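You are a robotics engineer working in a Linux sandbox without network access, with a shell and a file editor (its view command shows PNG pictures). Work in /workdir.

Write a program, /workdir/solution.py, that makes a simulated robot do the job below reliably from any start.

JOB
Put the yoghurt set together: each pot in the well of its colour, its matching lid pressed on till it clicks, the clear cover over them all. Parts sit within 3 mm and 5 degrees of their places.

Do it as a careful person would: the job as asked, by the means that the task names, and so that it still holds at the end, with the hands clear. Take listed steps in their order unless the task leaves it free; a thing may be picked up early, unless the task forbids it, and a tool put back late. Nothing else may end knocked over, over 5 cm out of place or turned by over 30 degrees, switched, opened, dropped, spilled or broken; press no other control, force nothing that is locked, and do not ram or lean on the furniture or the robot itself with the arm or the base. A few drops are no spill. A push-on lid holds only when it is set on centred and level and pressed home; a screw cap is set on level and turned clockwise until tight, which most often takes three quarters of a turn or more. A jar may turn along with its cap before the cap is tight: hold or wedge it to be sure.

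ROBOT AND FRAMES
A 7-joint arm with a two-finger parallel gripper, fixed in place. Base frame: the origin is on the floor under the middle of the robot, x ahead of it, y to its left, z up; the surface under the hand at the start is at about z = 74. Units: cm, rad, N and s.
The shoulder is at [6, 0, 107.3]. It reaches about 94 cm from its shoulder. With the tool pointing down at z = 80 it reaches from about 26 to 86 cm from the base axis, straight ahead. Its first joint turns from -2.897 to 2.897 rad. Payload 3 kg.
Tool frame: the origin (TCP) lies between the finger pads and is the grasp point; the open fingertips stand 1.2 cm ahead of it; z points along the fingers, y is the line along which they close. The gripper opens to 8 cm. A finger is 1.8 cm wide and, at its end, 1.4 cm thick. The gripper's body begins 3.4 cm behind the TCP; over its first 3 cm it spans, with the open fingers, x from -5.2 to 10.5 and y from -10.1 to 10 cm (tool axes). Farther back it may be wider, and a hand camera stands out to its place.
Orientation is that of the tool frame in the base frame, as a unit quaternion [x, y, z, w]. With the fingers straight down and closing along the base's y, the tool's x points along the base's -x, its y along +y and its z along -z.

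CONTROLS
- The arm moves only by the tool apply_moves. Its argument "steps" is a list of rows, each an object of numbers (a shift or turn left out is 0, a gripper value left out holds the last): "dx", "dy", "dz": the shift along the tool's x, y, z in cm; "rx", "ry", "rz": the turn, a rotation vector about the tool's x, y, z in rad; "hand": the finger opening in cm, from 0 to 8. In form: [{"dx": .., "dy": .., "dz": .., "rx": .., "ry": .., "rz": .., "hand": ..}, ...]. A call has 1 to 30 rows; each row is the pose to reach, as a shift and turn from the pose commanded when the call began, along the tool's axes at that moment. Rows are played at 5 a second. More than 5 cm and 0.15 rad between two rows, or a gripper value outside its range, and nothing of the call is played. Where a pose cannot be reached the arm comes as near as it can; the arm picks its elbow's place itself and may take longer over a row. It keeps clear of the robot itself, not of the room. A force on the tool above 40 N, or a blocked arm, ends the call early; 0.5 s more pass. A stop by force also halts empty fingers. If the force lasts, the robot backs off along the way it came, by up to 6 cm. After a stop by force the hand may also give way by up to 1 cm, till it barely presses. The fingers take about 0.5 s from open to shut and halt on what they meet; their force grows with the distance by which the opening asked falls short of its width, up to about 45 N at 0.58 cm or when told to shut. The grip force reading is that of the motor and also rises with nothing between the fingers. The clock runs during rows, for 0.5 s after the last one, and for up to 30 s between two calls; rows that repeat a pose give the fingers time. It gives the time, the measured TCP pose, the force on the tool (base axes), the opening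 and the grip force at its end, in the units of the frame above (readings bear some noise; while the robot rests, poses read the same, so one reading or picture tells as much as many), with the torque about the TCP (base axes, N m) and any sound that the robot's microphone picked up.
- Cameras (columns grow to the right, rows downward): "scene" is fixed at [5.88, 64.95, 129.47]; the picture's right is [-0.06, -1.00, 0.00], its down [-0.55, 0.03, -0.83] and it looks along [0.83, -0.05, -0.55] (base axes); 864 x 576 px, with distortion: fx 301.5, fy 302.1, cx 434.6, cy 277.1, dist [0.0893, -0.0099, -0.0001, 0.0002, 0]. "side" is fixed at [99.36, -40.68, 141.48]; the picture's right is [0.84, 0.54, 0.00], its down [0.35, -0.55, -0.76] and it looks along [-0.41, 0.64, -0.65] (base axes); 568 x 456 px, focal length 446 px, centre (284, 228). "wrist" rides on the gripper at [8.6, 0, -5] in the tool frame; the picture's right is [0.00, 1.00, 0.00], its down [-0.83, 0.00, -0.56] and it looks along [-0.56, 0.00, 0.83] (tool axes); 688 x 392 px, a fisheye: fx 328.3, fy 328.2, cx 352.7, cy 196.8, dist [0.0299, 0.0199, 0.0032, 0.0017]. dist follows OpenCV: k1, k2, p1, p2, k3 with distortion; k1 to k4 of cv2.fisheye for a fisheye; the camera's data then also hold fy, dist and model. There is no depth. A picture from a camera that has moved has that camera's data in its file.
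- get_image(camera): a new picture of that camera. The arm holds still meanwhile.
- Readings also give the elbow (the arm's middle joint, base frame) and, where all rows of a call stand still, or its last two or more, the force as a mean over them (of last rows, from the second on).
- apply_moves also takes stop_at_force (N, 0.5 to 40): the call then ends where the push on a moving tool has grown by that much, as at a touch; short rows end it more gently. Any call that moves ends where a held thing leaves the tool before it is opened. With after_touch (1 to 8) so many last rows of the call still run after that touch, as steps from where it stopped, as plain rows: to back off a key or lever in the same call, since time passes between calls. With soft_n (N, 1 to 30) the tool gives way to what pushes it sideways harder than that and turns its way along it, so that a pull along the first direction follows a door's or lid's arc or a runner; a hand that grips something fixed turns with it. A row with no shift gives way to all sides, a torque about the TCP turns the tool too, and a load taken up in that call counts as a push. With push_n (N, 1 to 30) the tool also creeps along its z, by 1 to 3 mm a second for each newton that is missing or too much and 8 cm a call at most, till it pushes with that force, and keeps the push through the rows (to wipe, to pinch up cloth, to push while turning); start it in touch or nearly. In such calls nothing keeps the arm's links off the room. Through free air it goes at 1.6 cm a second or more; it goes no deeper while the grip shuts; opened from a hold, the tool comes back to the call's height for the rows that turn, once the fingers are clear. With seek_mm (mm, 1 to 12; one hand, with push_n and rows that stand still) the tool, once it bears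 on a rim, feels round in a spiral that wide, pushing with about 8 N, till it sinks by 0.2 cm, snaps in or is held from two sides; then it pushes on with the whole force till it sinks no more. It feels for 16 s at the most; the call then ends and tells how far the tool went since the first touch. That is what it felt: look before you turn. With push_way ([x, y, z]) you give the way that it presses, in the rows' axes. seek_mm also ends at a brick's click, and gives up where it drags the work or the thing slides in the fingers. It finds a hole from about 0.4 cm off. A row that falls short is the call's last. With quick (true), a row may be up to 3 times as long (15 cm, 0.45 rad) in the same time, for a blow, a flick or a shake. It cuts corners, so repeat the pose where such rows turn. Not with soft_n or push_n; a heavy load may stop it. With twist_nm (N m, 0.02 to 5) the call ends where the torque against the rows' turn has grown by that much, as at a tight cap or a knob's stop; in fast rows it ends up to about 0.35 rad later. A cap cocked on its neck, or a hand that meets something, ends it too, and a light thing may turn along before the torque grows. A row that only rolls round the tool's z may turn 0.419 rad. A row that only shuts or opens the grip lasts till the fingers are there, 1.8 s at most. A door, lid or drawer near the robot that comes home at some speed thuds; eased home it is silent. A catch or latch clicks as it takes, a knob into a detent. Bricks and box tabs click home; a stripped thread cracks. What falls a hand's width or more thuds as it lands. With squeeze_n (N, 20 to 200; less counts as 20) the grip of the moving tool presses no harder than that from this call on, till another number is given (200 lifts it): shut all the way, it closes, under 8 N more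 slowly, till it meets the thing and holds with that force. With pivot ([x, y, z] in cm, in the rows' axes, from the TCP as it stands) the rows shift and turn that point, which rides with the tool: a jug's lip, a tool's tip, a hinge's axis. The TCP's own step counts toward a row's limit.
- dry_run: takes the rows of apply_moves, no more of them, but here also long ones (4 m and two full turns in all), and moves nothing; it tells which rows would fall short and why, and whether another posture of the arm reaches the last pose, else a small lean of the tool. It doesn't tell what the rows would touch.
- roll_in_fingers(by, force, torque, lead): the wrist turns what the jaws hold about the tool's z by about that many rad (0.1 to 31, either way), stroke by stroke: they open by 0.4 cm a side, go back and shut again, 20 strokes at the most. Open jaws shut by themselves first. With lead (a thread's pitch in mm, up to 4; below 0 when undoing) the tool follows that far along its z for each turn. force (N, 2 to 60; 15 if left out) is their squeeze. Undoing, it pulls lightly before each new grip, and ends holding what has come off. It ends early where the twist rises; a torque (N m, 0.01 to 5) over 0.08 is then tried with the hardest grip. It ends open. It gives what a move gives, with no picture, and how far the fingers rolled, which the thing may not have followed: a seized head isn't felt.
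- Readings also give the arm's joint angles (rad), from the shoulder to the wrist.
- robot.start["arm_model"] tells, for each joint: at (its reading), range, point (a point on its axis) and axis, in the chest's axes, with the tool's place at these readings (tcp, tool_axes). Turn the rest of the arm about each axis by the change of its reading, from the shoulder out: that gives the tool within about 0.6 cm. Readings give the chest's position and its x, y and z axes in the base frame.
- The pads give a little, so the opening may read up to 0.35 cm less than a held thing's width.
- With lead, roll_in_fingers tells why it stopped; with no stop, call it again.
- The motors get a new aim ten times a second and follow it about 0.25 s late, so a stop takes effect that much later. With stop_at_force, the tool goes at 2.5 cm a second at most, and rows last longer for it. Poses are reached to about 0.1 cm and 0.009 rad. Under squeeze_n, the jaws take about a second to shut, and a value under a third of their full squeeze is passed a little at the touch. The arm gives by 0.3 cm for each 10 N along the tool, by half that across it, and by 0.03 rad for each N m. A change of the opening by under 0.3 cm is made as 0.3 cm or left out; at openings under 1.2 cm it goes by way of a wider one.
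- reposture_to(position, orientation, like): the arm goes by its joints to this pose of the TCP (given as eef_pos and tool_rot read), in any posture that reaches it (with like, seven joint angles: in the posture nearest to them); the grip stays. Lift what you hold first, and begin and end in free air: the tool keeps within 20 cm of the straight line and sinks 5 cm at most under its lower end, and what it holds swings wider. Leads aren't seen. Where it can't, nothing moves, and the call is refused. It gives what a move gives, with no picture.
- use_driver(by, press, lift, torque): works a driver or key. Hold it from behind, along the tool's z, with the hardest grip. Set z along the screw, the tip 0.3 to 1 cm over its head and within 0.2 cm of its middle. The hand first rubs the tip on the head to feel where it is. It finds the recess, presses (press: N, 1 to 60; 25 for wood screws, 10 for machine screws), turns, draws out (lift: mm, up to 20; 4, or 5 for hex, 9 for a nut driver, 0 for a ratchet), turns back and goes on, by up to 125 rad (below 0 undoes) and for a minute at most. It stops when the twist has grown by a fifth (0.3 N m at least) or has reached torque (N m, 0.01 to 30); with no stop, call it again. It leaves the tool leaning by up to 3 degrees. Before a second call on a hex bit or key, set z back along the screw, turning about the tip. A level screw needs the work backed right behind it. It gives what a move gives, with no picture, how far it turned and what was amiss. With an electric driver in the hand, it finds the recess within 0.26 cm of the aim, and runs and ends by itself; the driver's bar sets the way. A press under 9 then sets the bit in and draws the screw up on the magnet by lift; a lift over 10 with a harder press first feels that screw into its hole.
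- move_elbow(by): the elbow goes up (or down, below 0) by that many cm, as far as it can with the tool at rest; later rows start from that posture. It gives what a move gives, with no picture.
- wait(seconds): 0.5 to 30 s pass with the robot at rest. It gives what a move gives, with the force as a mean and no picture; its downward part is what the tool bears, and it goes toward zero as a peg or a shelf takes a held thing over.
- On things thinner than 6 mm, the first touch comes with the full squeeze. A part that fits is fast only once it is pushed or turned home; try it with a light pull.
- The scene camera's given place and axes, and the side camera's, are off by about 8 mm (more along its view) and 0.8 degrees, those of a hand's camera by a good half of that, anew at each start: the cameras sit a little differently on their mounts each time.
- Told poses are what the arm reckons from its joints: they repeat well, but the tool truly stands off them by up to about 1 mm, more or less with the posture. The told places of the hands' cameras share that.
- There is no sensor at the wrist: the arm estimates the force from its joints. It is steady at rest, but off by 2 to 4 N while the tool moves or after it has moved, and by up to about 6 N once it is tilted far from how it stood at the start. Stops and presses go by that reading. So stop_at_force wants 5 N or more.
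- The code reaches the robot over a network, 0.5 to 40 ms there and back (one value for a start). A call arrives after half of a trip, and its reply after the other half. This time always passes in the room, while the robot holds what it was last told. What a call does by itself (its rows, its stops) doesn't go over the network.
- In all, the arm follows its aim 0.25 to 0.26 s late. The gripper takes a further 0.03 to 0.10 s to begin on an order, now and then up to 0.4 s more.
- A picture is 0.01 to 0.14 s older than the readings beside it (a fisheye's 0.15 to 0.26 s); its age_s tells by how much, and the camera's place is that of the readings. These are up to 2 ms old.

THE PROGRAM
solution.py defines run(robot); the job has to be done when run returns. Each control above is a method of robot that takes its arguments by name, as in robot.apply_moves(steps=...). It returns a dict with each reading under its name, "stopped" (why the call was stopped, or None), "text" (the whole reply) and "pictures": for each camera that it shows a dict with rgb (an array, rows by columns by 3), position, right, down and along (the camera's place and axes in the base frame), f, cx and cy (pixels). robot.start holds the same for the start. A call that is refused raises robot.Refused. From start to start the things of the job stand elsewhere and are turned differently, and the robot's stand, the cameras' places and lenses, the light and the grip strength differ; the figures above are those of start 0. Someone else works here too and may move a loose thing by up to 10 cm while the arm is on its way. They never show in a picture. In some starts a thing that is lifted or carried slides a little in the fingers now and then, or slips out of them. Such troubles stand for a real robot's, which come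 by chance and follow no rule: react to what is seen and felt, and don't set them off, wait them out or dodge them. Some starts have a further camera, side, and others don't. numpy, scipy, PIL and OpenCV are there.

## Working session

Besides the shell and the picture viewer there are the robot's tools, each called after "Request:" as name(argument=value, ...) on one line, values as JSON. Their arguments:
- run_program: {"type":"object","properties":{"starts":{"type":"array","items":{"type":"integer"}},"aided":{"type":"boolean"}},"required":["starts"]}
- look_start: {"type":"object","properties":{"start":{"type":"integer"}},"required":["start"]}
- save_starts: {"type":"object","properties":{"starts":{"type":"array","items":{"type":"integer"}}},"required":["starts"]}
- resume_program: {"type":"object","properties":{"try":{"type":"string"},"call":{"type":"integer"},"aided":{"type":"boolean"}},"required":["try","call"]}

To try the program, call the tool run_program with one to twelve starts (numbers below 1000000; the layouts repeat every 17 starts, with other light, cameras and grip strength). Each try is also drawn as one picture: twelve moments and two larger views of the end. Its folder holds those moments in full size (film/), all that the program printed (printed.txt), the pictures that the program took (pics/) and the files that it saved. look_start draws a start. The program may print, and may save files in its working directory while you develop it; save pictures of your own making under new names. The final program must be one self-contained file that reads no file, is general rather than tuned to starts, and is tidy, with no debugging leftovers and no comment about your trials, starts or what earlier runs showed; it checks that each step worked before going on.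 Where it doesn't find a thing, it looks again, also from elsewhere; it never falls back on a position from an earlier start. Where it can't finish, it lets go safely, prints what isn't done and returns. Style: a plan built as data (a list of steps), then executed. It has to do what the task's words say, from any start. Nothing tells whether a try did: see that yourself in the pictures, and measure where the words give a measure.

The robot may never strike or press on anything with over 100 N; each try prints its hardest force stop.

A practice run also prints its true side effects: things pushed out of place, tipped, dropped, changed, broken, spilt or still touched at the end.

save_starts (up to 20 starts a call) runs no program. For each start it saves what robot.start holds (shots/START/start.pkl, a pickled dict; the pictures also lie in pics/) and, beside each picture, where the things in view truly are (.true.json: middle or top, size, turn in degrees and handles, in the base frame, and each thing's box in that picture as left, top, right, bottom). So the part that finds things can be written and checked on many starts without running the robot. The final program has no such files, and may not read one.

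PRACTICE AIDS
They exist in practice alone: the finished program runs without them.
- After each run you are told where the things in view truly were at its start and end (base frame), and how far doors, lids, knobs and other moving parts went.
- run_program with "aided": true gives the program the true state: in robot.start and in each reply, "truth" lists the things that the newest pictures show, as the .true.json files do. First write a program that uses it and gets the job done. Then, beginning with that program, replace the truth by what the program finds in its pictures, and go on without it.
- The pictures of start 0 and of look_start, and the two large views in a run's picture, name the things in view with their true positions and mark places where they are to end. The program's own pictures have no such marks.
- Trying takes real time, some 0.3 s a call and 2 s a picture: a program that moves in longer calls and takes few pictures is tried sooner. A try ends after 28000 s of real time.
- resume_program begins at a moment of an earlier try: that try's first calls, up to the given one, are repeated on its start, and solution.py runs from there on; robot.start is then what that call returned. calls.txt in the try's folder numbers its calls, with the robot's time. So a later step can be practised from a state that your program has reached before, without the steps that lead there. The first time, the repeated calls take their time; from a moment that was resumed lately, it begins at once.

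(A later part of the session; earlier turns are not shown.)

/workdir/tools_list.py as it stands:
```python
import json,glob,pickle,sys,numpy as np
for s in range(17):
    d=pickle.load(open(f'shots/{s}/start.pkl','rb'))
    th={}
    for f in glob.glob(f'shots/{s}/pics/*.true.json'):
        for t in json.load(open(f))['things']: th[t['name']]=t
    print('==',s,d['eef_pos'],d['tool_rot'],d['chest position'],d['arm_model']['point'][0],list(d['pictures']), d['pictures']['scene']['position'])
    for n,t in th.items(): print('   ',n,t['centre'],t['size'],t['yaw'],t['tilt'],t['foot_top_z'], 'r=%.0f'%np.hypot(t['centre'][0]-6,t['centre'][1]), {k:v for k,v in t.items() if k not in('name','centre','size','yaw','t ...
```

View /workdir/v/side_a.png

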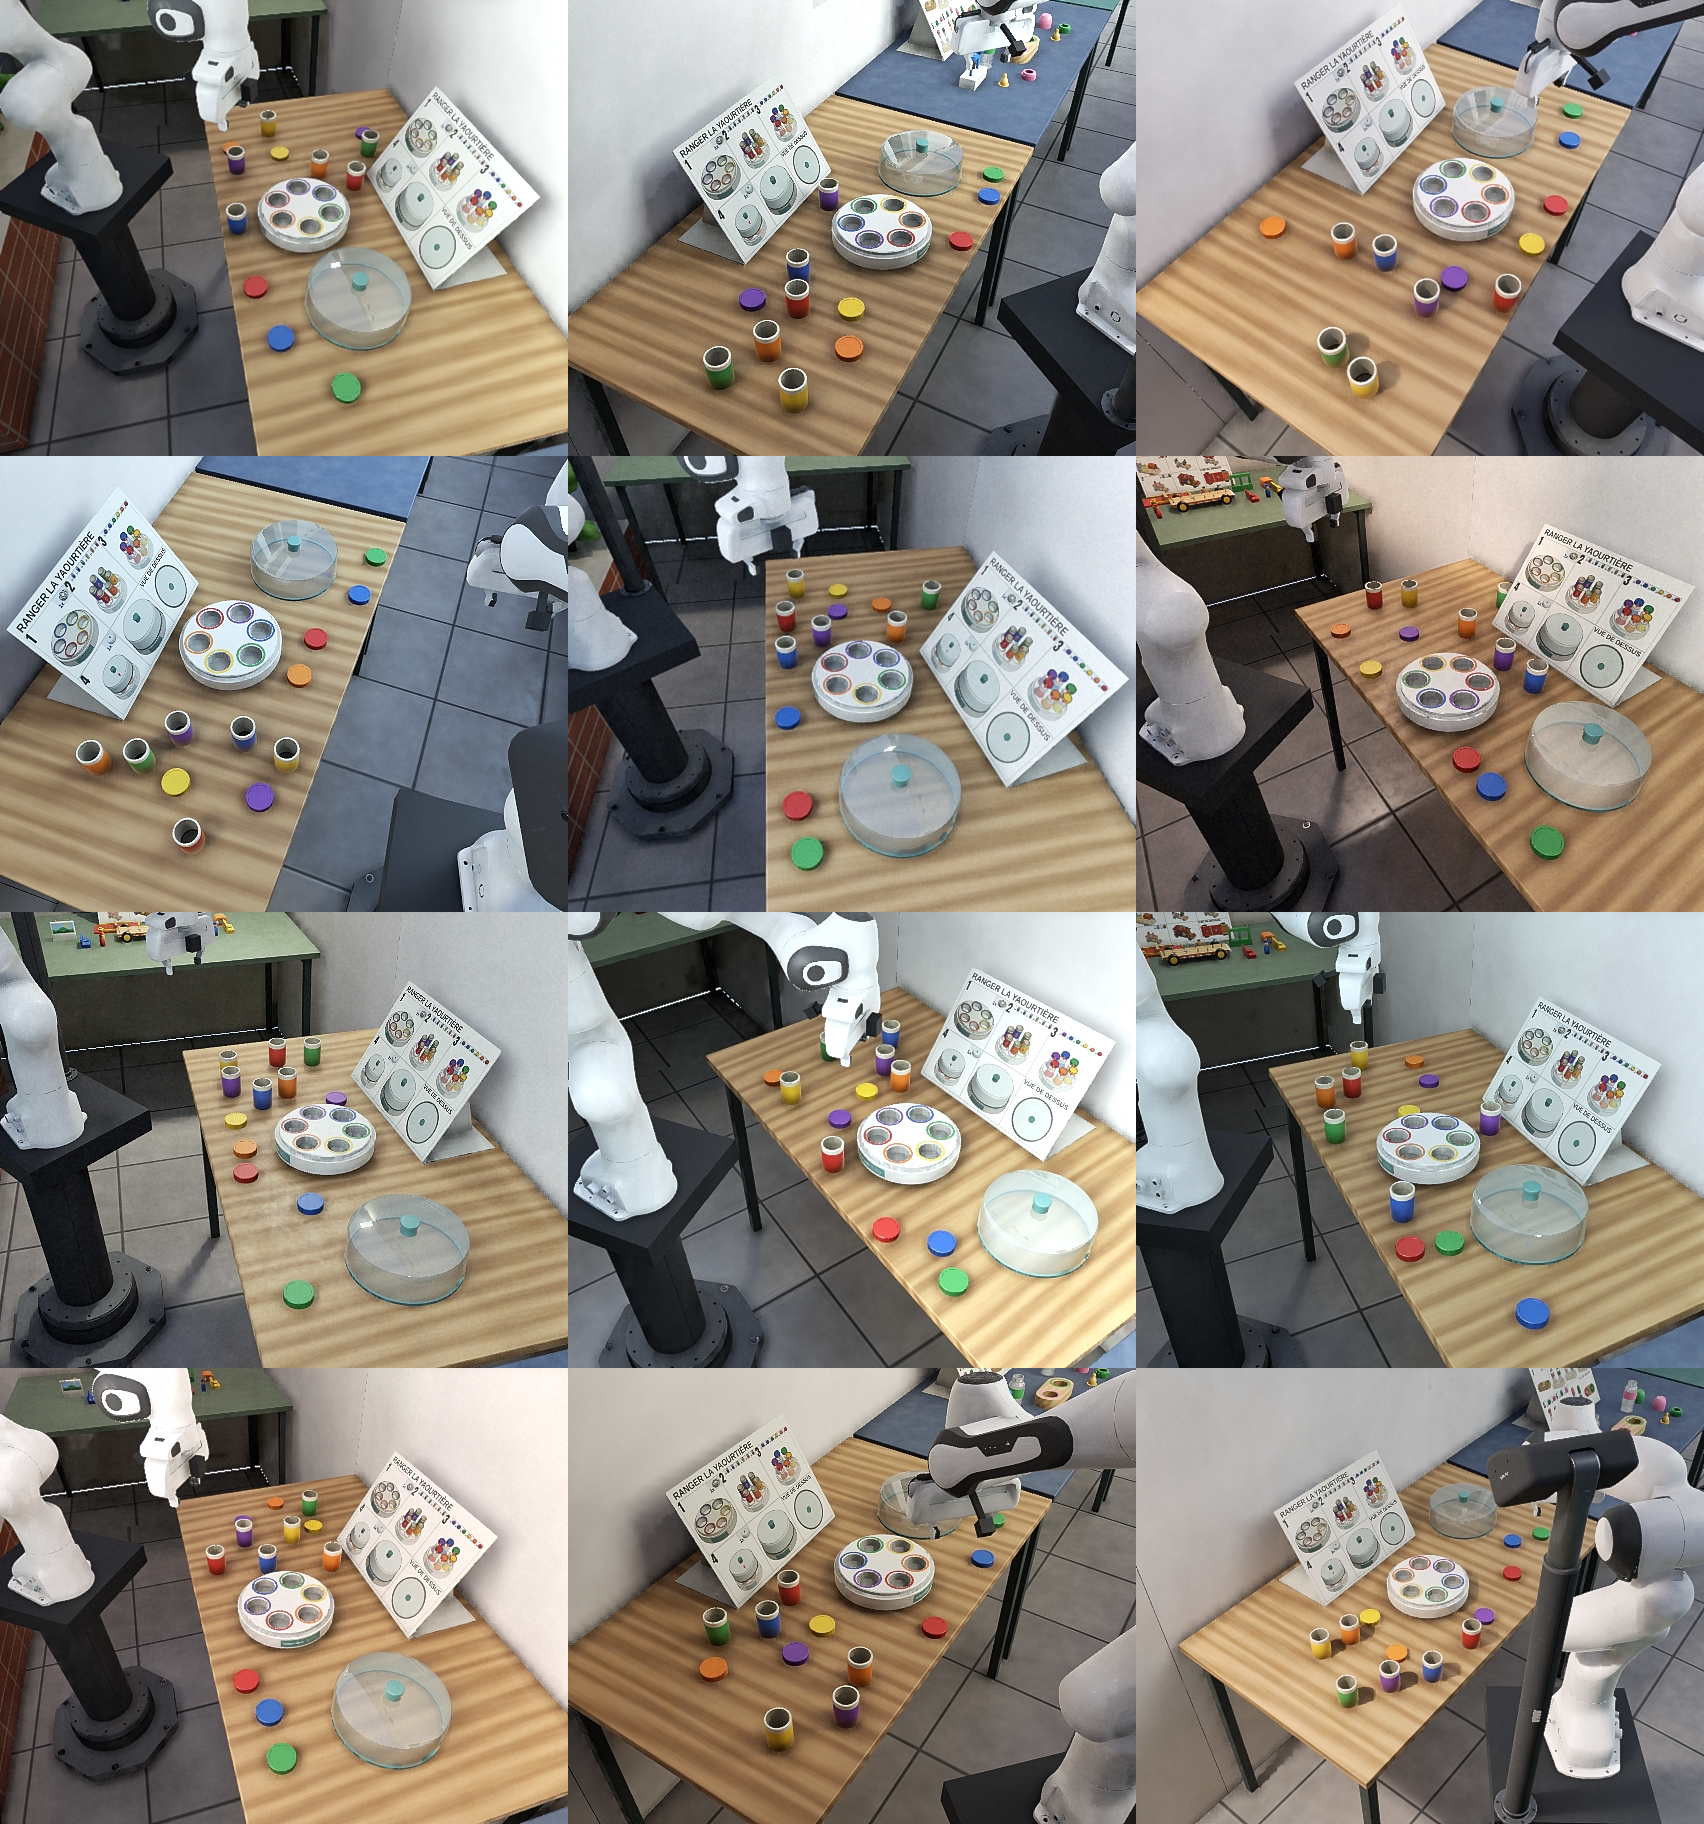

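Request:
save_starts(starts=[17,18,19,20,21,22,23,24,25,26,27,28,29,30,31,32,33,34,35,36])

```text
shots/17: start.pkl, pics/000_scene.true.json, pics/000_wrist.true.json, pics/000_side.true.json
shots/18: start.pkl, pics/000_scene.true.json, pics/000_wrist.true.json, pics/000_side.true.json
shots/19: start.pkl, pics/000_scene.true.json, pics/000_wrist.true.json, pics/000_side.true.json
shots/20: start.pkl, pics/000_scene.true.json, pics/000_wrist.true.json, pics/000_side.true.json
shots/21: start.pkl, pics/000_scene.true.json, pics/000_wrist.true.json, pics/000_side.true.json
shots/22: start.pkl, pics/000_scene.true.json, pics/000_wrist.true.json, pics/000_side.true.json
shots/23: start.pkl, pics/000_scene.true.json, pics/000_wrist.true.json, pics/000_side.true.json
shots/24: start.pkl, pics/000_scene.true.json, pics/000_wrist.true.json, pics/000_side.true.json
shots/25: start.pkl, pics/000_scene.true.json, pics/000_wrist.true.json, pics/000_side.true.json
shots/26: start.pkl, pics/000_scene.true.json, pics/000_wrist.true.json, pics/000_side.true.json
shots/27: start.pkl, pics/000_scene.true.json, pics/000_wrist.true.json, pics/000_side.true.json
shots/28: start.pkl, pics/000_scene.true.json, pics/000_wrist.true.json, pics/000_side.true.json
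shots/29: start.pkl, pics/000_scene.true.json, pics/000_wrist.true.json, pics/000_side.true.json
shots/30: start.pkl, pics/000_scene.true.json, pics/000_wrist.true.json, pics/000_side.true.json
shots/31: start.pkl, pics/000_scene.true.json, pics/000_wrist.true.json, pics/000_side.true.json
shots/32: start.pkl, pics/000_scene.true.json, pics/000_wrist.true.json, pics/000_side.true.json
shots/33: start.pkl, pics/000_scene.true.json, pics/000_wrist.true.json, pics/000_side.true.json
shots/34: start.pkl, pics/000_scene.true.json, pics/000_wrist.true.json, pics/000_side.true.json
shots/35: start.pkl, pics/000_scene.true.json, pics/000_wrist.true.json, pics/000_side.true.json
shots/36: start.pkl, pics/000_scene.true.json, pics/000_wrist.true.json, pics/000_side.true.json
```

```bash
cd /workdir; sed -i 's/range(17)/map(int,sys.argv[1:])/' tools_list.py; python3 tools_list.py 0 17 34 18 | grep -E "==|maker|dome|green st|leaflet"; python3 tools_list.py $(seq 0 36) | grep -E "==|leaflet" | grep -B1 leaflet
python3 - <<'E'
import pickle,numpy as np
for s in range(37):
    d=pickle.load(open(f'/workdir/shots/{s}/start.pkl','rb'))
    w=d['pictures']['wrist']; sc=d['pictures']['scene']
    print(s,w['f'],w['cx'],w['cy'],w['rgb'].shape,sc['f'],sc['rgb'].shape,sc['position'],d['arm_model']['range'][6], d['arm_model']['point'][0])
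E
```

```text
== 0 [18.07, 36.62, 101.07] [-0.001, 1.0, 0.0, 0.0] [0.0, -0.0, 107.31] [6.0, 0.0, 0.0] ['scene', 'wrist', 'side'] [  5.88  64.95 129.47]
    yoghurt maker [64.1, 33.5, 76.7] [23.6, 23.6, 5.5] 139.0 0 [74.0, 79.5] r=67 {}
    green stoneware pot [56.0, 74.1, 77.5] [5.0, 5.0, 7.0] 102.0 0 [74.0, 81.0] r=89 {}
    clear dome cover [88.0, 15.5, 78.9] [22.7, 22.7, 9.8] -46.0 0 [74.0, 83.8] r=83 {}
== 17 [41.82, 2.88, 106.09] [-0.001, 1.0, 0.0, -0.001] [-0.01, 0.0, 107.3] [6.0, 0.0, 0.0] ['scene', 'wrist', 'side'] [ 22.11  49.54 145.12]
    yoghurt maker [64.1, 33.5, 76.7] [23.6, 23.6, 5.5] 139.0 0 [74.0, 79.5] r=67 {}
    green stoneware pot [56.0, 74.1, 77.5] [5.0, 5.0, 7.0] 102.0 0 [74.0, 81.0] r=89 {}
    clear dome cover [88.0, 15.5, 78.9] [22.7, 22.7, 9.8] -46.0 0 [74.0, 83.8] r=83 {}
== 34 [39.6, 6.11, 107.12] [0.0, 1.0, 0.0, -0.001] [-0.03, -0.01, 107.31] [6.0, 0.0, 0.0] ['scene', 'wrist', 'side'] [ 22.52  49.77 145.18]
    yoghurt maker [64.1, 33.5, 76.7] [23.6, 23.6, 5.5] 139.0 0 [74.0, 79.5] r=67 {}
    green stoneware pot [56.0, 74.1, 77.5] [5.0, 5.0, 7.0] 102.0 0 [74.0, 81.0] r=89 {}
    clear dome cover [88.0, 15.5, 78.9] [22.7, 22.7, 9.8] -46.0 0 [74.0, 83.8] r=83 {}
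== 18 [38.88, -4.04, 108.94] [0.0, 1.0, 0.001, 0.002] [-0.0, 0.01, 107.29] [6.0, 0.0, 0.0] ['scene', 'wrist', 'side'] [  5.58  64.38 145.43]
    yoghurt maker [63.4, 13.0, 76.7] [23.6, 23.6, 5.5] -56.0 0 [74.0, 79.5] r=59 {}
    green stoneware pot [71.4, 47.2, 77.5] [5.0, 5.0, 7.0] 151.0 0 [74.0, 81.0] r=81 {}
    clear dome cover [83.6, -6.5, 78.9] [22.7, 22.7, 9.8] -48.0 0 [74.0, 83.8] r=78 {}
== 8 [43.31, 31.25, 101.27] [0.0, 1.0, 0.0, 0.0] [-0.01, 0.01, 107.3] [6.0, 0.0, 0.0] ['scene', 'wrist', 'side'] [ 39.98  64.55 129.05]
    leaflet [72.0, 60.4, 87.3] [42.0, 19.3, 26.5] -31.0 0 [74.0, 100.5] r=89 {}
0 328.3 352.7 196.8 (392, 688, 3) 301.5 (576, 864, 3) [  5.88  64.95 129.47] [-3.64774, 2.07694] [6.0, 0.0, 0.0]
1 328.3 352.7 196.8 (392, 688, 3) 403.0 (576, 864, 3) [ 40.06  64.37 145.21] [-3.64774, 2.07694] [6.0, 0.0, 0.0]
2 328.3 352.7 196.8 (392, 688, 3) 278.7 (576, 864, 3) [ 39.56  64.53 145.23] [-3.64774, 2.07694] [6.0, 0.0, 0.0]
3 328.3 352.7 196.8 (392, 688, 3) 392.5 (576, 864, 3) [ 40.22  64.48 145.17] [-3.64774, 2.07694] [6.0, 0.0, 0.0]
4 328.3 352.7 196.8 (392, 688, 3) 312.2 (576, 864, 3) [ 21.93  64.54 145.12] [-3.64774, 2.07694] [6.0, 0.0, 0.0]
5 328.3 352.7 196.8 (392, 688, 3) 315.7 (576, 864, 3) [ 39.77  64.51 129.16] [-3.64774, 2.07694] [6.0, 0.0, 0.0]
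6 328.3 352.7 196.8 (392, 688, 3) 294.3 (576, 864, 3) [ 22.14  49.97 145.02] [-3.64774, 2.07694] [6.0, 0.0, 0.0]
7 328.3 352.7 196.8 (392, 688, 3) 405.7 (576, 864, 3) [ 22.27  49.82 145.01] [-3.64774, 2.07694] [6.0, 0.0, 0.0]
8 328.3 352.7 196.8 (392, 688, 3) 300.3 (576, 864, 3) [ 39.98  64.55 129.05] [-3.64774, 2.07694] [6.0, 0.0, 0.0]
9 328.3 352.7 196.8 (392, 688, 3) 278.7 (576, 864, 3) [ 40.48  64.6  129.21] [-3.64774, 2.07694] [6.0, 0.0, 0.0]
10 328.3 352.7 196.8 (392, 688, 3) 407.3 (576, 864, 3) [ 22.68  64.61 129.35] [-3.64774, 2.07694] [6.0, 0.0, 0.0]
11 328.3 352.7 196.8 (392, 688, 3) 420.6 (576, 864, 3) [ 40.31  49.67 145.1 ] [-3.64774, 2.07694] [6.0, 0.0, 0.0]
12 328.3 352.7 196.8 (392, 688, 3) 367.6 (576, 864, 3) [  5.2   64.41 145.21] [-3.64774, 2.07694] [6.0, 0.0, 0.0]
13 328.3 352.7 196.8 (392, 688, 3) 325.8 (576, 864, 3) [ 40.14  49.58 145.1 ] [-3.64774, 2.07694] [6.0, 0.0, 0.0]
14 328.3 352.7 196.8 (392, 688, 3) 328.5 (576, 864, 3) [ 39.66 -49.43 145.24] [-3.64774, 2.07694] [6.0, 0.0, 0.0]
15 328.3 352.7 196.8 (392, 688, 3) 397.4 (576, 864, 3) [ 22.51  64.86 145.15] [-3.64774, 2.07694] [6.0, 0.0, 0.0]
16 328.3 352.7 196.8 (392, 688, 3) 407.5 (576, 864, 3) [ 22.28 -49.26 145.35] [-3.64774, 2.07694] [6.0, 0.0, 0.0]
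17 328.3 352.7 196.8 (392, 688, 3) 348.7 (576, 864, 3) [ 22.11  49.54 145.12] [-3.64774, 2.07694] [6.0, 0.0, 0.0]
18 328.3 352.7 196.8 (392, 688, 3) 335.8 (576, 864, 3) [  5.58  64.38 145.43] [-3.64774, 2.07694] [6.0, 0.0, 0.0]
19 328.3 352.7 196.8 (392, 688, 3) 381.9 (576, 864, 3) [  5.5   64.8  145.16] [-3.64774, 2.07694] [6.0, 0.0, 0.0]
20 328.3 352.7 196.8 (392, 688, 3) 335.7 (576, 864, 3) [ 39.71 -49.47 145.19] [-3.64774, 2.07694] [6.0, 0.0, 0.0]
21 328.3 352.7 196.8 (392, 688, 3) 350.0 (576, 864, 3) [  5.46  50.07 145.11] [-3.64774, 2.07694] [6.0, 0.0, 0.0]
22 328.3 352.7 196.8 (392, 688, 3) 278.7 (576, 864, 3) [ 40.09  64.68 129.06] [-3.64774, 2.07694] [6.0, 0.0, 0.0]
23 328.3 352.7 196.8 (392, 688, 3) 289.6 (576, 864, 3) [ 39.6   64.79 145.1 ] [-3.64774, 2.07694] [6.0, 0.0, 0.0]
24 328.3 352.7 196.8 (392, 688, 3) 302.0 (576, 864, 3) [ 22.62  64.75 145.2 ] [-3.64774, 2.07694] [6.0, 0.0, 0.0]
25 328.3 352.7 196.8 (392, 688, 3) 396.6 (576, 864, 3) [ 40.18  64.74 145.01] [-3.64774, 2.07694] [6.0, 0.0, 0.0]
26 328.3 352.7 196.8 (392, 688, 3) 286.7 (576, 864, 3) [ 22.67  64.74 129.29] [-3.64774, 2.07694] [6.0, 0.0, 0.0]
27 328.3 352.7 196.8 (392, 688, 3) 322.9 (576, 864, 3) [  5.75  50.06 129.33] [-3.64774, 2.07694] [6.0, 0.0, 0.0]
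28 328.3 352.7 196.8 (392, 688, 3) 330.2 (576, 864, 3) [ 40.11  64.44 129.17] [-3.64774, 2.07694] [6.0, 0.0, 0.0]
29 328.3 352.7 196.8 (392, 688, 3) 278.7 (576, 864, 3) [ 40.02  64.52 129.12] [-3.64774, 2.07694] [6.0, 0.0, 0.0]
30 328.3 352.7 196.8 (392, 688, 3) 338.4 (576, 864, 3) [ 39.94  64.52 145.12] [-3.64774, 2.07694] [6.0, 0.0, 0.0]
31 328.3 352.7 196.8 (392, 688, 3) 278.7 (576, 864, 3) [ 40.56  49.64 129.25] [-3.64774, 2.07694] [6.0, 0.0, 0.0]
32 328.3 352.7 196.8 (392, 688, 3) 315.5 (576, 864, 3) [ 40.42  64.55 145.21] [-3.64774, 2.07694] [6.0, 0.0, 0.0]
33 328.3 352.7 196.8 (392, 688, 3) 278.7 (576, 864, 3) [ 22.14  49.97 129.01] [-3.64774, 2.07694] [6.0, 0.0, 0.0]
34 328.3 352.7 196.8 (392, 688, 3) 325.6 (576, 864, 3) [ 22.52  49.77 145.18] [-3.64774, 2.07694] [6.0, 0.0, 0.0]
35 328.3 352.7 196.8 (392, 688, 3) 355.3 (576, 864, 3) [ 40.35  49.5  129.2 ] [-3.64774, 2.07694] [6.0, 0.0, 0.0]
36 328.3 352.7 196.8 (392, 688, 3) 336.2 (576, 864, 3) [ 40.09  64.62 145.08] [-3.64774, 2.07694] [6.0, 0.0, 0.0]
```

```bash
mkdir -p /workdir/dev; cd /workdir; cat > dev/exp1.py <<'E'
import numpy as np, pickle, time
from scipy.spatial.transform import Rotation as Rot
DOWN=np.diag([-1.,1,-1])
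def orient(yaw,pitch=0.):
    return Rot.from_euler('z',yaw).as_matrix()@DOWN@Rot.from_euler('y',pitch).as_matrix()
def run(robot):
    st=robot.start
    log=[]
    cur={'p':np.array(st['eef_pos']),'R':Rot.from_quat(st['tool_rot']).as_matrix()}
    def params(p,R):
        az=np.arctan2(p[1],p[0]-6)
        yaw=np.arctan2(-R[0,1],R[1,1])
        return np.array([np.hypot(p[0]-6,p[1]),az,p[2],yaw-az,0.])
    c=params(cur['p'],cur['R']); cur['c']=c
    def pose(c):
        return np.array([6+c[0]*np.cos(c[1]),c[0]*np.sin(c[1]),c[2]]),orient(c[1]+c[3],c[4])
    def go(c,hand=8,cams=('wrist',)):
        c=np.array(c,float); c0=cur['c']
        n=1
        while True:
            ps=[pose(c0+(c-c0)*i/n) for i in range(n+1)]
            if all(np.linalg.norm(a[0]-b[0])<4.5 and Rot.from_matrix(a[1].T@b[1]).magnitude()<0.14 for a,b in zip(ps,ps[1:])): break
            n+=1
        ps=ps[1:]
        while ps:
            ch,ps=ps[:30],ps[30:]
            rows=[]
            for p,R in ch:
                d=cur['R'].T@(p-cur['p']); r=Rot.from_matrix(cur['R'].T@R).as_rotvec()
                rows.append(dict(dx=d[0],dy=d[1],dz=d[2],rx=r[0],ry=r[1],rz=r[2],hand=hand))
            t=time.time()
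            o=robot.apply_moves(steps=rows)
            cur['p'],cur['R']=ch[-1]
            print('move',np.round(c,2),'err',np.round(np.array(o['eef_pos'])-cur['p'],2),np.round(Rot.from_matrix(cur['R'].T@Rot.from_quat(o['tool_rot']).as_matrix()).as_rotvec(),4),o['joint angles'],o['stopped'],list(o.get('pictures',{})),'%.1f'%(time.time()-t),o['clock'],o['force'])
        if len(log)==0: print(o['text'],list(o))
        cur['c']=c
        for cam in cams:
            t=time.time()
            i=robot.get_image(camera=cam)
            if len(log)==0: print(i['text'],list(i),time.time()-t)
            log.append(dict(cam=cam,c=c,move={k:v for k,v in o.items() if k!='pictures'},img=i))
    T={t['name']:t for t in st['truth']} if isinstance(st['truth'],list) else None
    print(type(st['truth']), [k for k in T])
    for az in (-0.45,0.05,0.55,1.05,1.5):
        go([42,az,112,0,0])
    m=np.array(T['yoghurt maker']['centre'])
    def at(x,y,z,yaw,pitch=0,**k):
        go([np.hypot(x-6,y),np.arctan2(y,x-6),z,yaw,pitch],**k)
    azm=np.arctan2(m[1],m[0]-6)
    for yaw,back,z,pitch in ((0,6,98,0),(0,2,92,0),(1.2,2,92,0),(-1.2,2,92,0),(0,-3,92,-0.4),(0,5,92,0.2)):
        u=np.array([np.cos(azm+yaw),np.sin(azm+yaw)])
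        at(*(m[:2]-back*u),z,yaw,pitch)
    pickle.dump(log,open('log.pkl','wb'))
E
cp dev/exp1.py solution.py
```

```text
(no output)
```

Request:
run_program(starts=[8], aided=true)

```text
start 8: the program ran to its end; ended at 27 s after 22 calls; force stops 0; side effects: none; picture: runs/004_start8/film.png
truly, at the start (base frame, cm): yoghurt maker middle [55.5, 33.6, 76.7], turned -31.0 degrees; red stoneware pot middle [41.4, 22.5, 77.5], turned 157.0 degrees; orange stoneware pot middle [45.9, 55.5, 77.5], turned 138.0 degrees; yellow stoneware pot middle [21.8, 40.6, 77.5], turned -85.0 degrees; green stoneware pot middle [23.3, 61.2, 77.5], turned 76.0 degrees; blue stoneware pot middle [37.0, 72.6, 77.5], turned -135.0 degrees; purple stoneware pot middle [39.7, 60.6, 77.5], turned -27.0 degrees; clear dome cover middle [86.9, 20.5, 78.9], turned -32.0 degrees; red pot lid middle [59.1, 9.1, 74.7], turned 179.0 degrees; orange pot lid middle [14.1, 46.0, 74.7], turned -56.0 degrees; yellow pot lid middle [38.9, 49.6, 74.7], turned -31.0 degrees; green pot lid middle [75.2, 2.0, 74.7], turned -156.0 degrees; blue pot lid middle [70.6, 9.9, 74.7], turned -33.0 degrees; purple pot lid middle [36.6, 37.3, 74.7], turned 80.0 degrees; leaflet middle [72.0, 60.4, 87.3], turned -31.0 degrees
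truly, at the end (base frame, cm): yoghurt maker middle [55.5, 33.6, 76.7], turned -31.0 degrees; red stoneware pot middle [41.4, 22.5, 77.5], turned 157.0 degrees; orange stoneware pot middle [45.9, 55.5, 77.5], turned 138.0 degrees; yellow stoneware pot middle [21.8, 40.6, 77.5], turned -85.0 degrees; green stoneware pot middle [23.3, 61.2, 77.5], turned 76.0 degrees; blue stoneware pot middle [37.0, 72.6, 77.5], turned -135.0 degrees; purple stoneware pot middle [39.7, 60.6, 77.5], turned -27.0 degrees; clear dome cover middle [86.9, 20.5, 78.9], turned -32.0 degrees; red pot lid middle [59.1, 9.1, 74.7], turned 179.0 degrees; orange pot lid middle [14.1, 46.0, 74.7], turned -56.0 degrees; yellow pot lid middle [38.9, 49.6, 74.7], turned -31.0 degrees; green pot lid middle [75.2, 2.0, 74.7], turned -156.0 degrees; blue pot lid middle [70.6, 9.9, 74.7], turned -33.0 degrees; purple pot lid middle [36.6, 37.3, 74.7], turned 80.0 degrees; leaflet middle [72.0, 60.4, 87.3], turned -31.0 degrees
 [] 1.7 3.2 [-0.5, 0.5, -0.5]
clock: 3.2
eef_pos: [43.72, -18.28, 111.97]
tool_rot: [0.222, 0.975, 0.001, -0.001]
force: [-0.5, 0.5, -0.5]
wrist_torque: [-0.17, -0.05, 0.25]
grip_width: 8.0
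grip_force: 0.1
joint angles: [0.14, -0.496, -0.517, 2.374, -0.25, 1.218, 0.211]
elbow: [-2.11, -5.2, 138.5]
joints allow a turn about the tool's z of: [2.094, -4.538]
chest position: [0.0, 0.02, 107.3]
chest axes: [[1.0, 0.0, -0.0001], [0.0, 1.0, -0.0001], [0.0001, 0.0001, 1.0]] ['stopped', 'text', 'clock', 'eef_pos', 'tool_rot', 'force', 'wrist_torque', 'grip_width', 'grip_force', 'joint angles', 'elbow', "joints allow a turn about the tool's z of", 'chest position', 'chest axes', 'truth', 'pictures']
taken ['stopped', 'text', 'taken', 'truth', 'pictures'] 0.8330831527709961
move [4.20e+01 5.00e-02 1.12e+02 0.00e+00 0.00e+00] err [-0.02  0.08  0.  ] [ 0.004  -0.0019 -0.002 ] [0.405, -0.449, -0.309, 2.381, -0.148, 1.194, 0.127] None [] 0.8 4.7 [1.0, -0.1, 0.1]
move [ 42.     0.55 112.     0.     0.  ] err [-0.03  0.06  0.07] [-0.0019 -0.0005 -0.0011] [0.674, -0.426, -0.108, 2.379, -0.047, 1.189, 0.04] None [] 1.0 6.4 [0.2, 1.2, 0.5]
move [ 42.     1.05 112.     0.     0.  ] err [0.02 0.02 0.  ] [0.0017 0.001  0.001 ] [0.942, -0.424, 0.096, 2.379, 0.04, 1.189, -0.033] None [] 1.4 8.7 [-0.1, 0.2, -1.4]
move [ 42.    1.5 112.    0.    0. ] err [ 0.03 -0.02  0.05] [-0.0001 -0.0028 -0.0029] [1.157, -0.449, 0.302, 2.379, 0.14, 1.194, -0.122] None [] 1.0 10.2 [1.1, 1.2, 0.0]
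move [53.83  0.6  98.    0.    0.  ] err [-0.05  0.05  0.01] [ 0.0063 -0.0001 -0.0004] [0.639, 0.084, -0.04, 2.215, -0.002, 0.843, 0.003] None [] 2.2 13.9 [1.0, -0.4, -1.3]
move [57.83  0.6  92.    0.    0.  ] err [-0.07  0.06  0.11] [ 0.0057  0.0018 -0.0004] [0.702, 0.288, -0.106, 2.105, 0.038, 0.752, -0.023] None [] 0.6 14.9 [-0.2, 1.6, 0.0]
move [59.13  0.56 92.    1.2   0.  ] err [ 0.03 -0.02  0.03] [-0.0003  0.0028  0.0043] [0.508, 0.321, 0.059, 2.054, -0.031, 0.77, -1.176] None [] 1.9 17.9 [-0.6, 1.5, -0.8]
move [59.13  0.63 92.   -1.2   0.  ] err [0.04 0.01 0.05] [-0.0038  0.0011  0.0037] [0.876, 0.33, -0.257, 2.056, 0.12, 0.766, 1.122] None [] 2.2 21.9 [1.6, 0.6, 0.1]
move [62.83  0.6  92.    0.   -0.4 ] err [-0.02 -0.07  0.02] [ 0.0017 -0.0019  0.0016] [0.59, 0.328, 0.003, 2.21, -0.017, 0.202, 0.016] None [] 1.4 24.3 [0.4, 0.0, -1.1]
move [54.83  0.6  92.    0.    0.2 ] err [-0.05  0.03 -0.13] [0.0026 0.0022 0.0027] [0.579, 0.3, 0.019, 2.051, -0.009, 0.993, 0.01] None [] 1.3 26.6 [1.6, 0.7, 0.6]
```

```bash
cd /workdir; ls -R runs/004_start8 | head -60; cat runs/004_start8/printed.txt | head -30; cat runs/004_start8/calls.txt | head; python3 - <<'E'
import pickle,cv2,numpy as np
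L=pickle.load(open('/workdir/runs/004_start8/log.pkl','rb'))
ims=[l['img']['pictures']['wrist']['rgb'][...,::-1] for l in L]
ims.append(ims[0]*0)
cv2.imwrite('/workdir/v/a.png',np.vstack([np.hstack(ims[i:i+3]) for i in (0,3,6,9)]))
print({k:v for k,v in L[0]['img']['pictures']['wrist'].items() if k!='rgb'}, L[0]['img']['taken'])
print(L[5]['img']['truth'][:2])
E
```

```text
runs/004_start8:
calls.txt
film
film.png
log.pkl
pics
printed.txt
solution.py

runs/004_start8/film:
00_0s.png
01_0s.png
02_6s.png
03_6s.png
04_6s.png
05_14s.png
06_14s.png
07_22s.png
08_22s.png
09_22s.png
10_27s.png
11_27s.png

runs/004_start8/pics:
000_scene.json
000_scene.png
000_side.json
000_side.png
000_wrist.json
000_wrist.png
002_wrist.json
002_wrist.png
004_wrist.json
004_wrist.png
007_wrist.json
007_wrist.png
009_wrist.json
009_wrist.png
011_wrist.json
011_wrist.png
014_wrist.json
014_wrist.png
016_wrist.json
016_wrist.png
018_wrist.json
018_wrist.png
021_wrist.json
021_wrist.png
023_wrist.json
023_wrist.png
025_wrist.json
025_wrist.png
<class 'list'> ['yoghurt maker', 'red stoneware pot', 'orange stoneware pot', 'yellow stoneware pot', 'green stoneware pot', 'blue stoneware pot', 'purple stoneware pot', 'clear dome cover', 'red pot lid', 'orange pot lid', 'yellow pot lid', 'green pot lid', 'blue pot lid', 'purple pot lid', 'leaflet']
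move [ 42.    -0.45 112.     0.     0.  ] err [-0.1  -0.01 -0.03] [-0.0015  0.0024 -0.0022] [0.14, -0.496, -0.517, 2.374, -0.25, 1.218, 0.211] None [] 1.7 3.2 [-0.5, 0.5, -0.5]
clock: 3.2
eef_pos: [43.72, -18.28, 111.97]
tool_rot: [0.222, 0.975, 0.001, -0.001]
force: [-0.5, 0.5, -0.5]
wrist_torque: [-0.17, -0.05, 0.25]
grip_width: 8.0
grip_force: 0.1
joint angles: [0.14, -0.496, -0.517, 2.374, -0.25, 1.218, 0.211]
elbow: [-2.11, -5.2, 138.5]
joints allow a turn about the tool's z of: [2.094, -4.538]
chest position: [0.0, 0.02, 107.3]
chest axes: [[1.0, 0.0, -0.0001], [0.0, 1.0, -0.0001], [0.0001, 0.0001, 1.0]] ['stopped', 'text', 'clock', 'eef_pos', 'tool_rot', 'force', 'wrist_torque', 'grip_width', 'grip_force', 'joint angles', 'elbow', "joints allow a turn about the tool's z of", 'chest position', 'chest axes', 'truth', 'pictures']
taken ['stopped', 'text', 'taken', 'truth', 'pictures'] 0.8330831527709961
move [4.20e+01 5.00e-02 1.12e+02 0.00e+00 0.00e+00] err [-0.02  0.08  0.  ] [ 0.004  -0.0019 -0.002 ] [0.405, -0.449, -0.309, 2.381, -0.148, 1.194, 0.127] None [] 0.8 4.7 [1.0, -0.1, 0.1]
move [ 42.     0.55 112.     0.     0.  ] err [-0.03  0.06  0.07] [-0.0019 -0.0005 -0.0011] [0.674, -0.426, -0.108, 2.379, -0.047, 1.189, 0.04] None [] 1.0 6.4 [0.2, 1.2, 0.5]
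move [ 42.     1.05 112.     0.     0.  ] err [0.02 0.02 0.  ] [0.0017 0.001  0.001 ] [0.942, -0.424, 0.096, 2.379, 0.04, 1.189, -0.033] None [] 1.4 8.7 [-0.1, 0.2, -1.4]
move [ 42.    1.5 112.    0.    0. ] err [ 0.03 -0.02  0.05] [-0.0001 -0.0028 -0.0029] [1.157, -0.449, 0.302, 2.379, 0.14, 1.194, -0.122] None [] 1.0 10.2 [1.1, 1.2, 0.0]
move [53.83  0.6  98.    0.    0.  ] err [-0.05  0.05  0.01] [ 0.0063 -0.0001 -0.0004] [0.639, 0.084, -0.04, 2.215, -0.002, 0.843, 0.003] None [] 2.2 13.9 [1.0, -0.4, -1.3]
move [57.83  0.6  92.    0.    0.  ] err [-0.07  0.06  0.11] [ 0.0057  0.0018 -0.0004] [0.702, 0.288, -0.106, 2.105, 0.038, 0.752, -0.023] None [] 0.6 14.9 [-0.2, 1.6, 0.0]
move [59.13  0.56 92.    1.2   0.  ] err [ 0.03 -0.02  0.03] [-0.0003  0.0028  0.0043] [0.508, 0.321, 0.059, 2.054, -0.031, 0.77, -1.176] None [] 1.9 17.9 [-0.6, 1.5, -0.8]
move [59.13  0.63 92.   -1.2   0.  ] err [0.04 0.01 0.05] [-0.0038  0.0011  0.0037] [0.876, 0.33, -0.257, 2.056, 0.12, 0.766, 1.122] None [] 2.2 21.9 [1.6, 0.6, 0.1]
move [62.83  0.6  92.    0.   -0.4 ] err [-0.02 -0.07  0.02] [ 0.0017 -0.0019  0.0016] [0.59, 0.328, 0.003, 2.21, -0.017, 0.202, 0.016] None [] 1.4 24.3 [0.4, 0.0, -1.1]
move [54.83  0.6  92.    0.    0.2 ] err [-0.05  0.03 -0.13] [0.0026 0.0022 0.0027] [0.579, 0.3, 0.019, 2.051, -0.009, 0.993, 0.01] None [] 1.3 26.6 [1.6, 0.7, 0.6]
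1 3.2 s apply_moves
2 3.2 s get_image
3 4.7 s apply_moves
4 4.7 s get_image
5 6.4 s apply_moves
6 6.4 s get_image
7 8.7 s apply_moves
8 8.7 s get_image
9 10.2 s apply_moves
10 10.2 s get_image
{'position': array([ 35.88, -14.69, 117.06]), 'right': array([0.4327, 0.9015, 0.0025]), 'down': array([ 0.7468, -0.36  ,  0.5592]), 'along': array([ 0.505 , -0.2402, -0.829 ]), 'f': 328.3, 'cx': 352.7, 'cy': 196.8, 'fy': 328.2, 'dist': array([0.0299, 0.0199, 0.0032, 0.0017]), 'model': 'fisheye', 'age_s': 0.187} 
[{'name': 'yoghurt maker', 'centre': [55.5, 33.6, 76.7], 'size': [23.6, 23.6, 5.5], 'yaw': -31.0, 'tilt': 0, 'foot_top_z': [74.0, 79.5]}, {'name': 'red stoneware pot', 'centre': [41.4, 22.5, 77.5], 'size': [5.0, 5.0, 7.0], 'yaw': 157.0, 'tilt': 0, 'foot_top_z': [74.0, 81.0]}]
```

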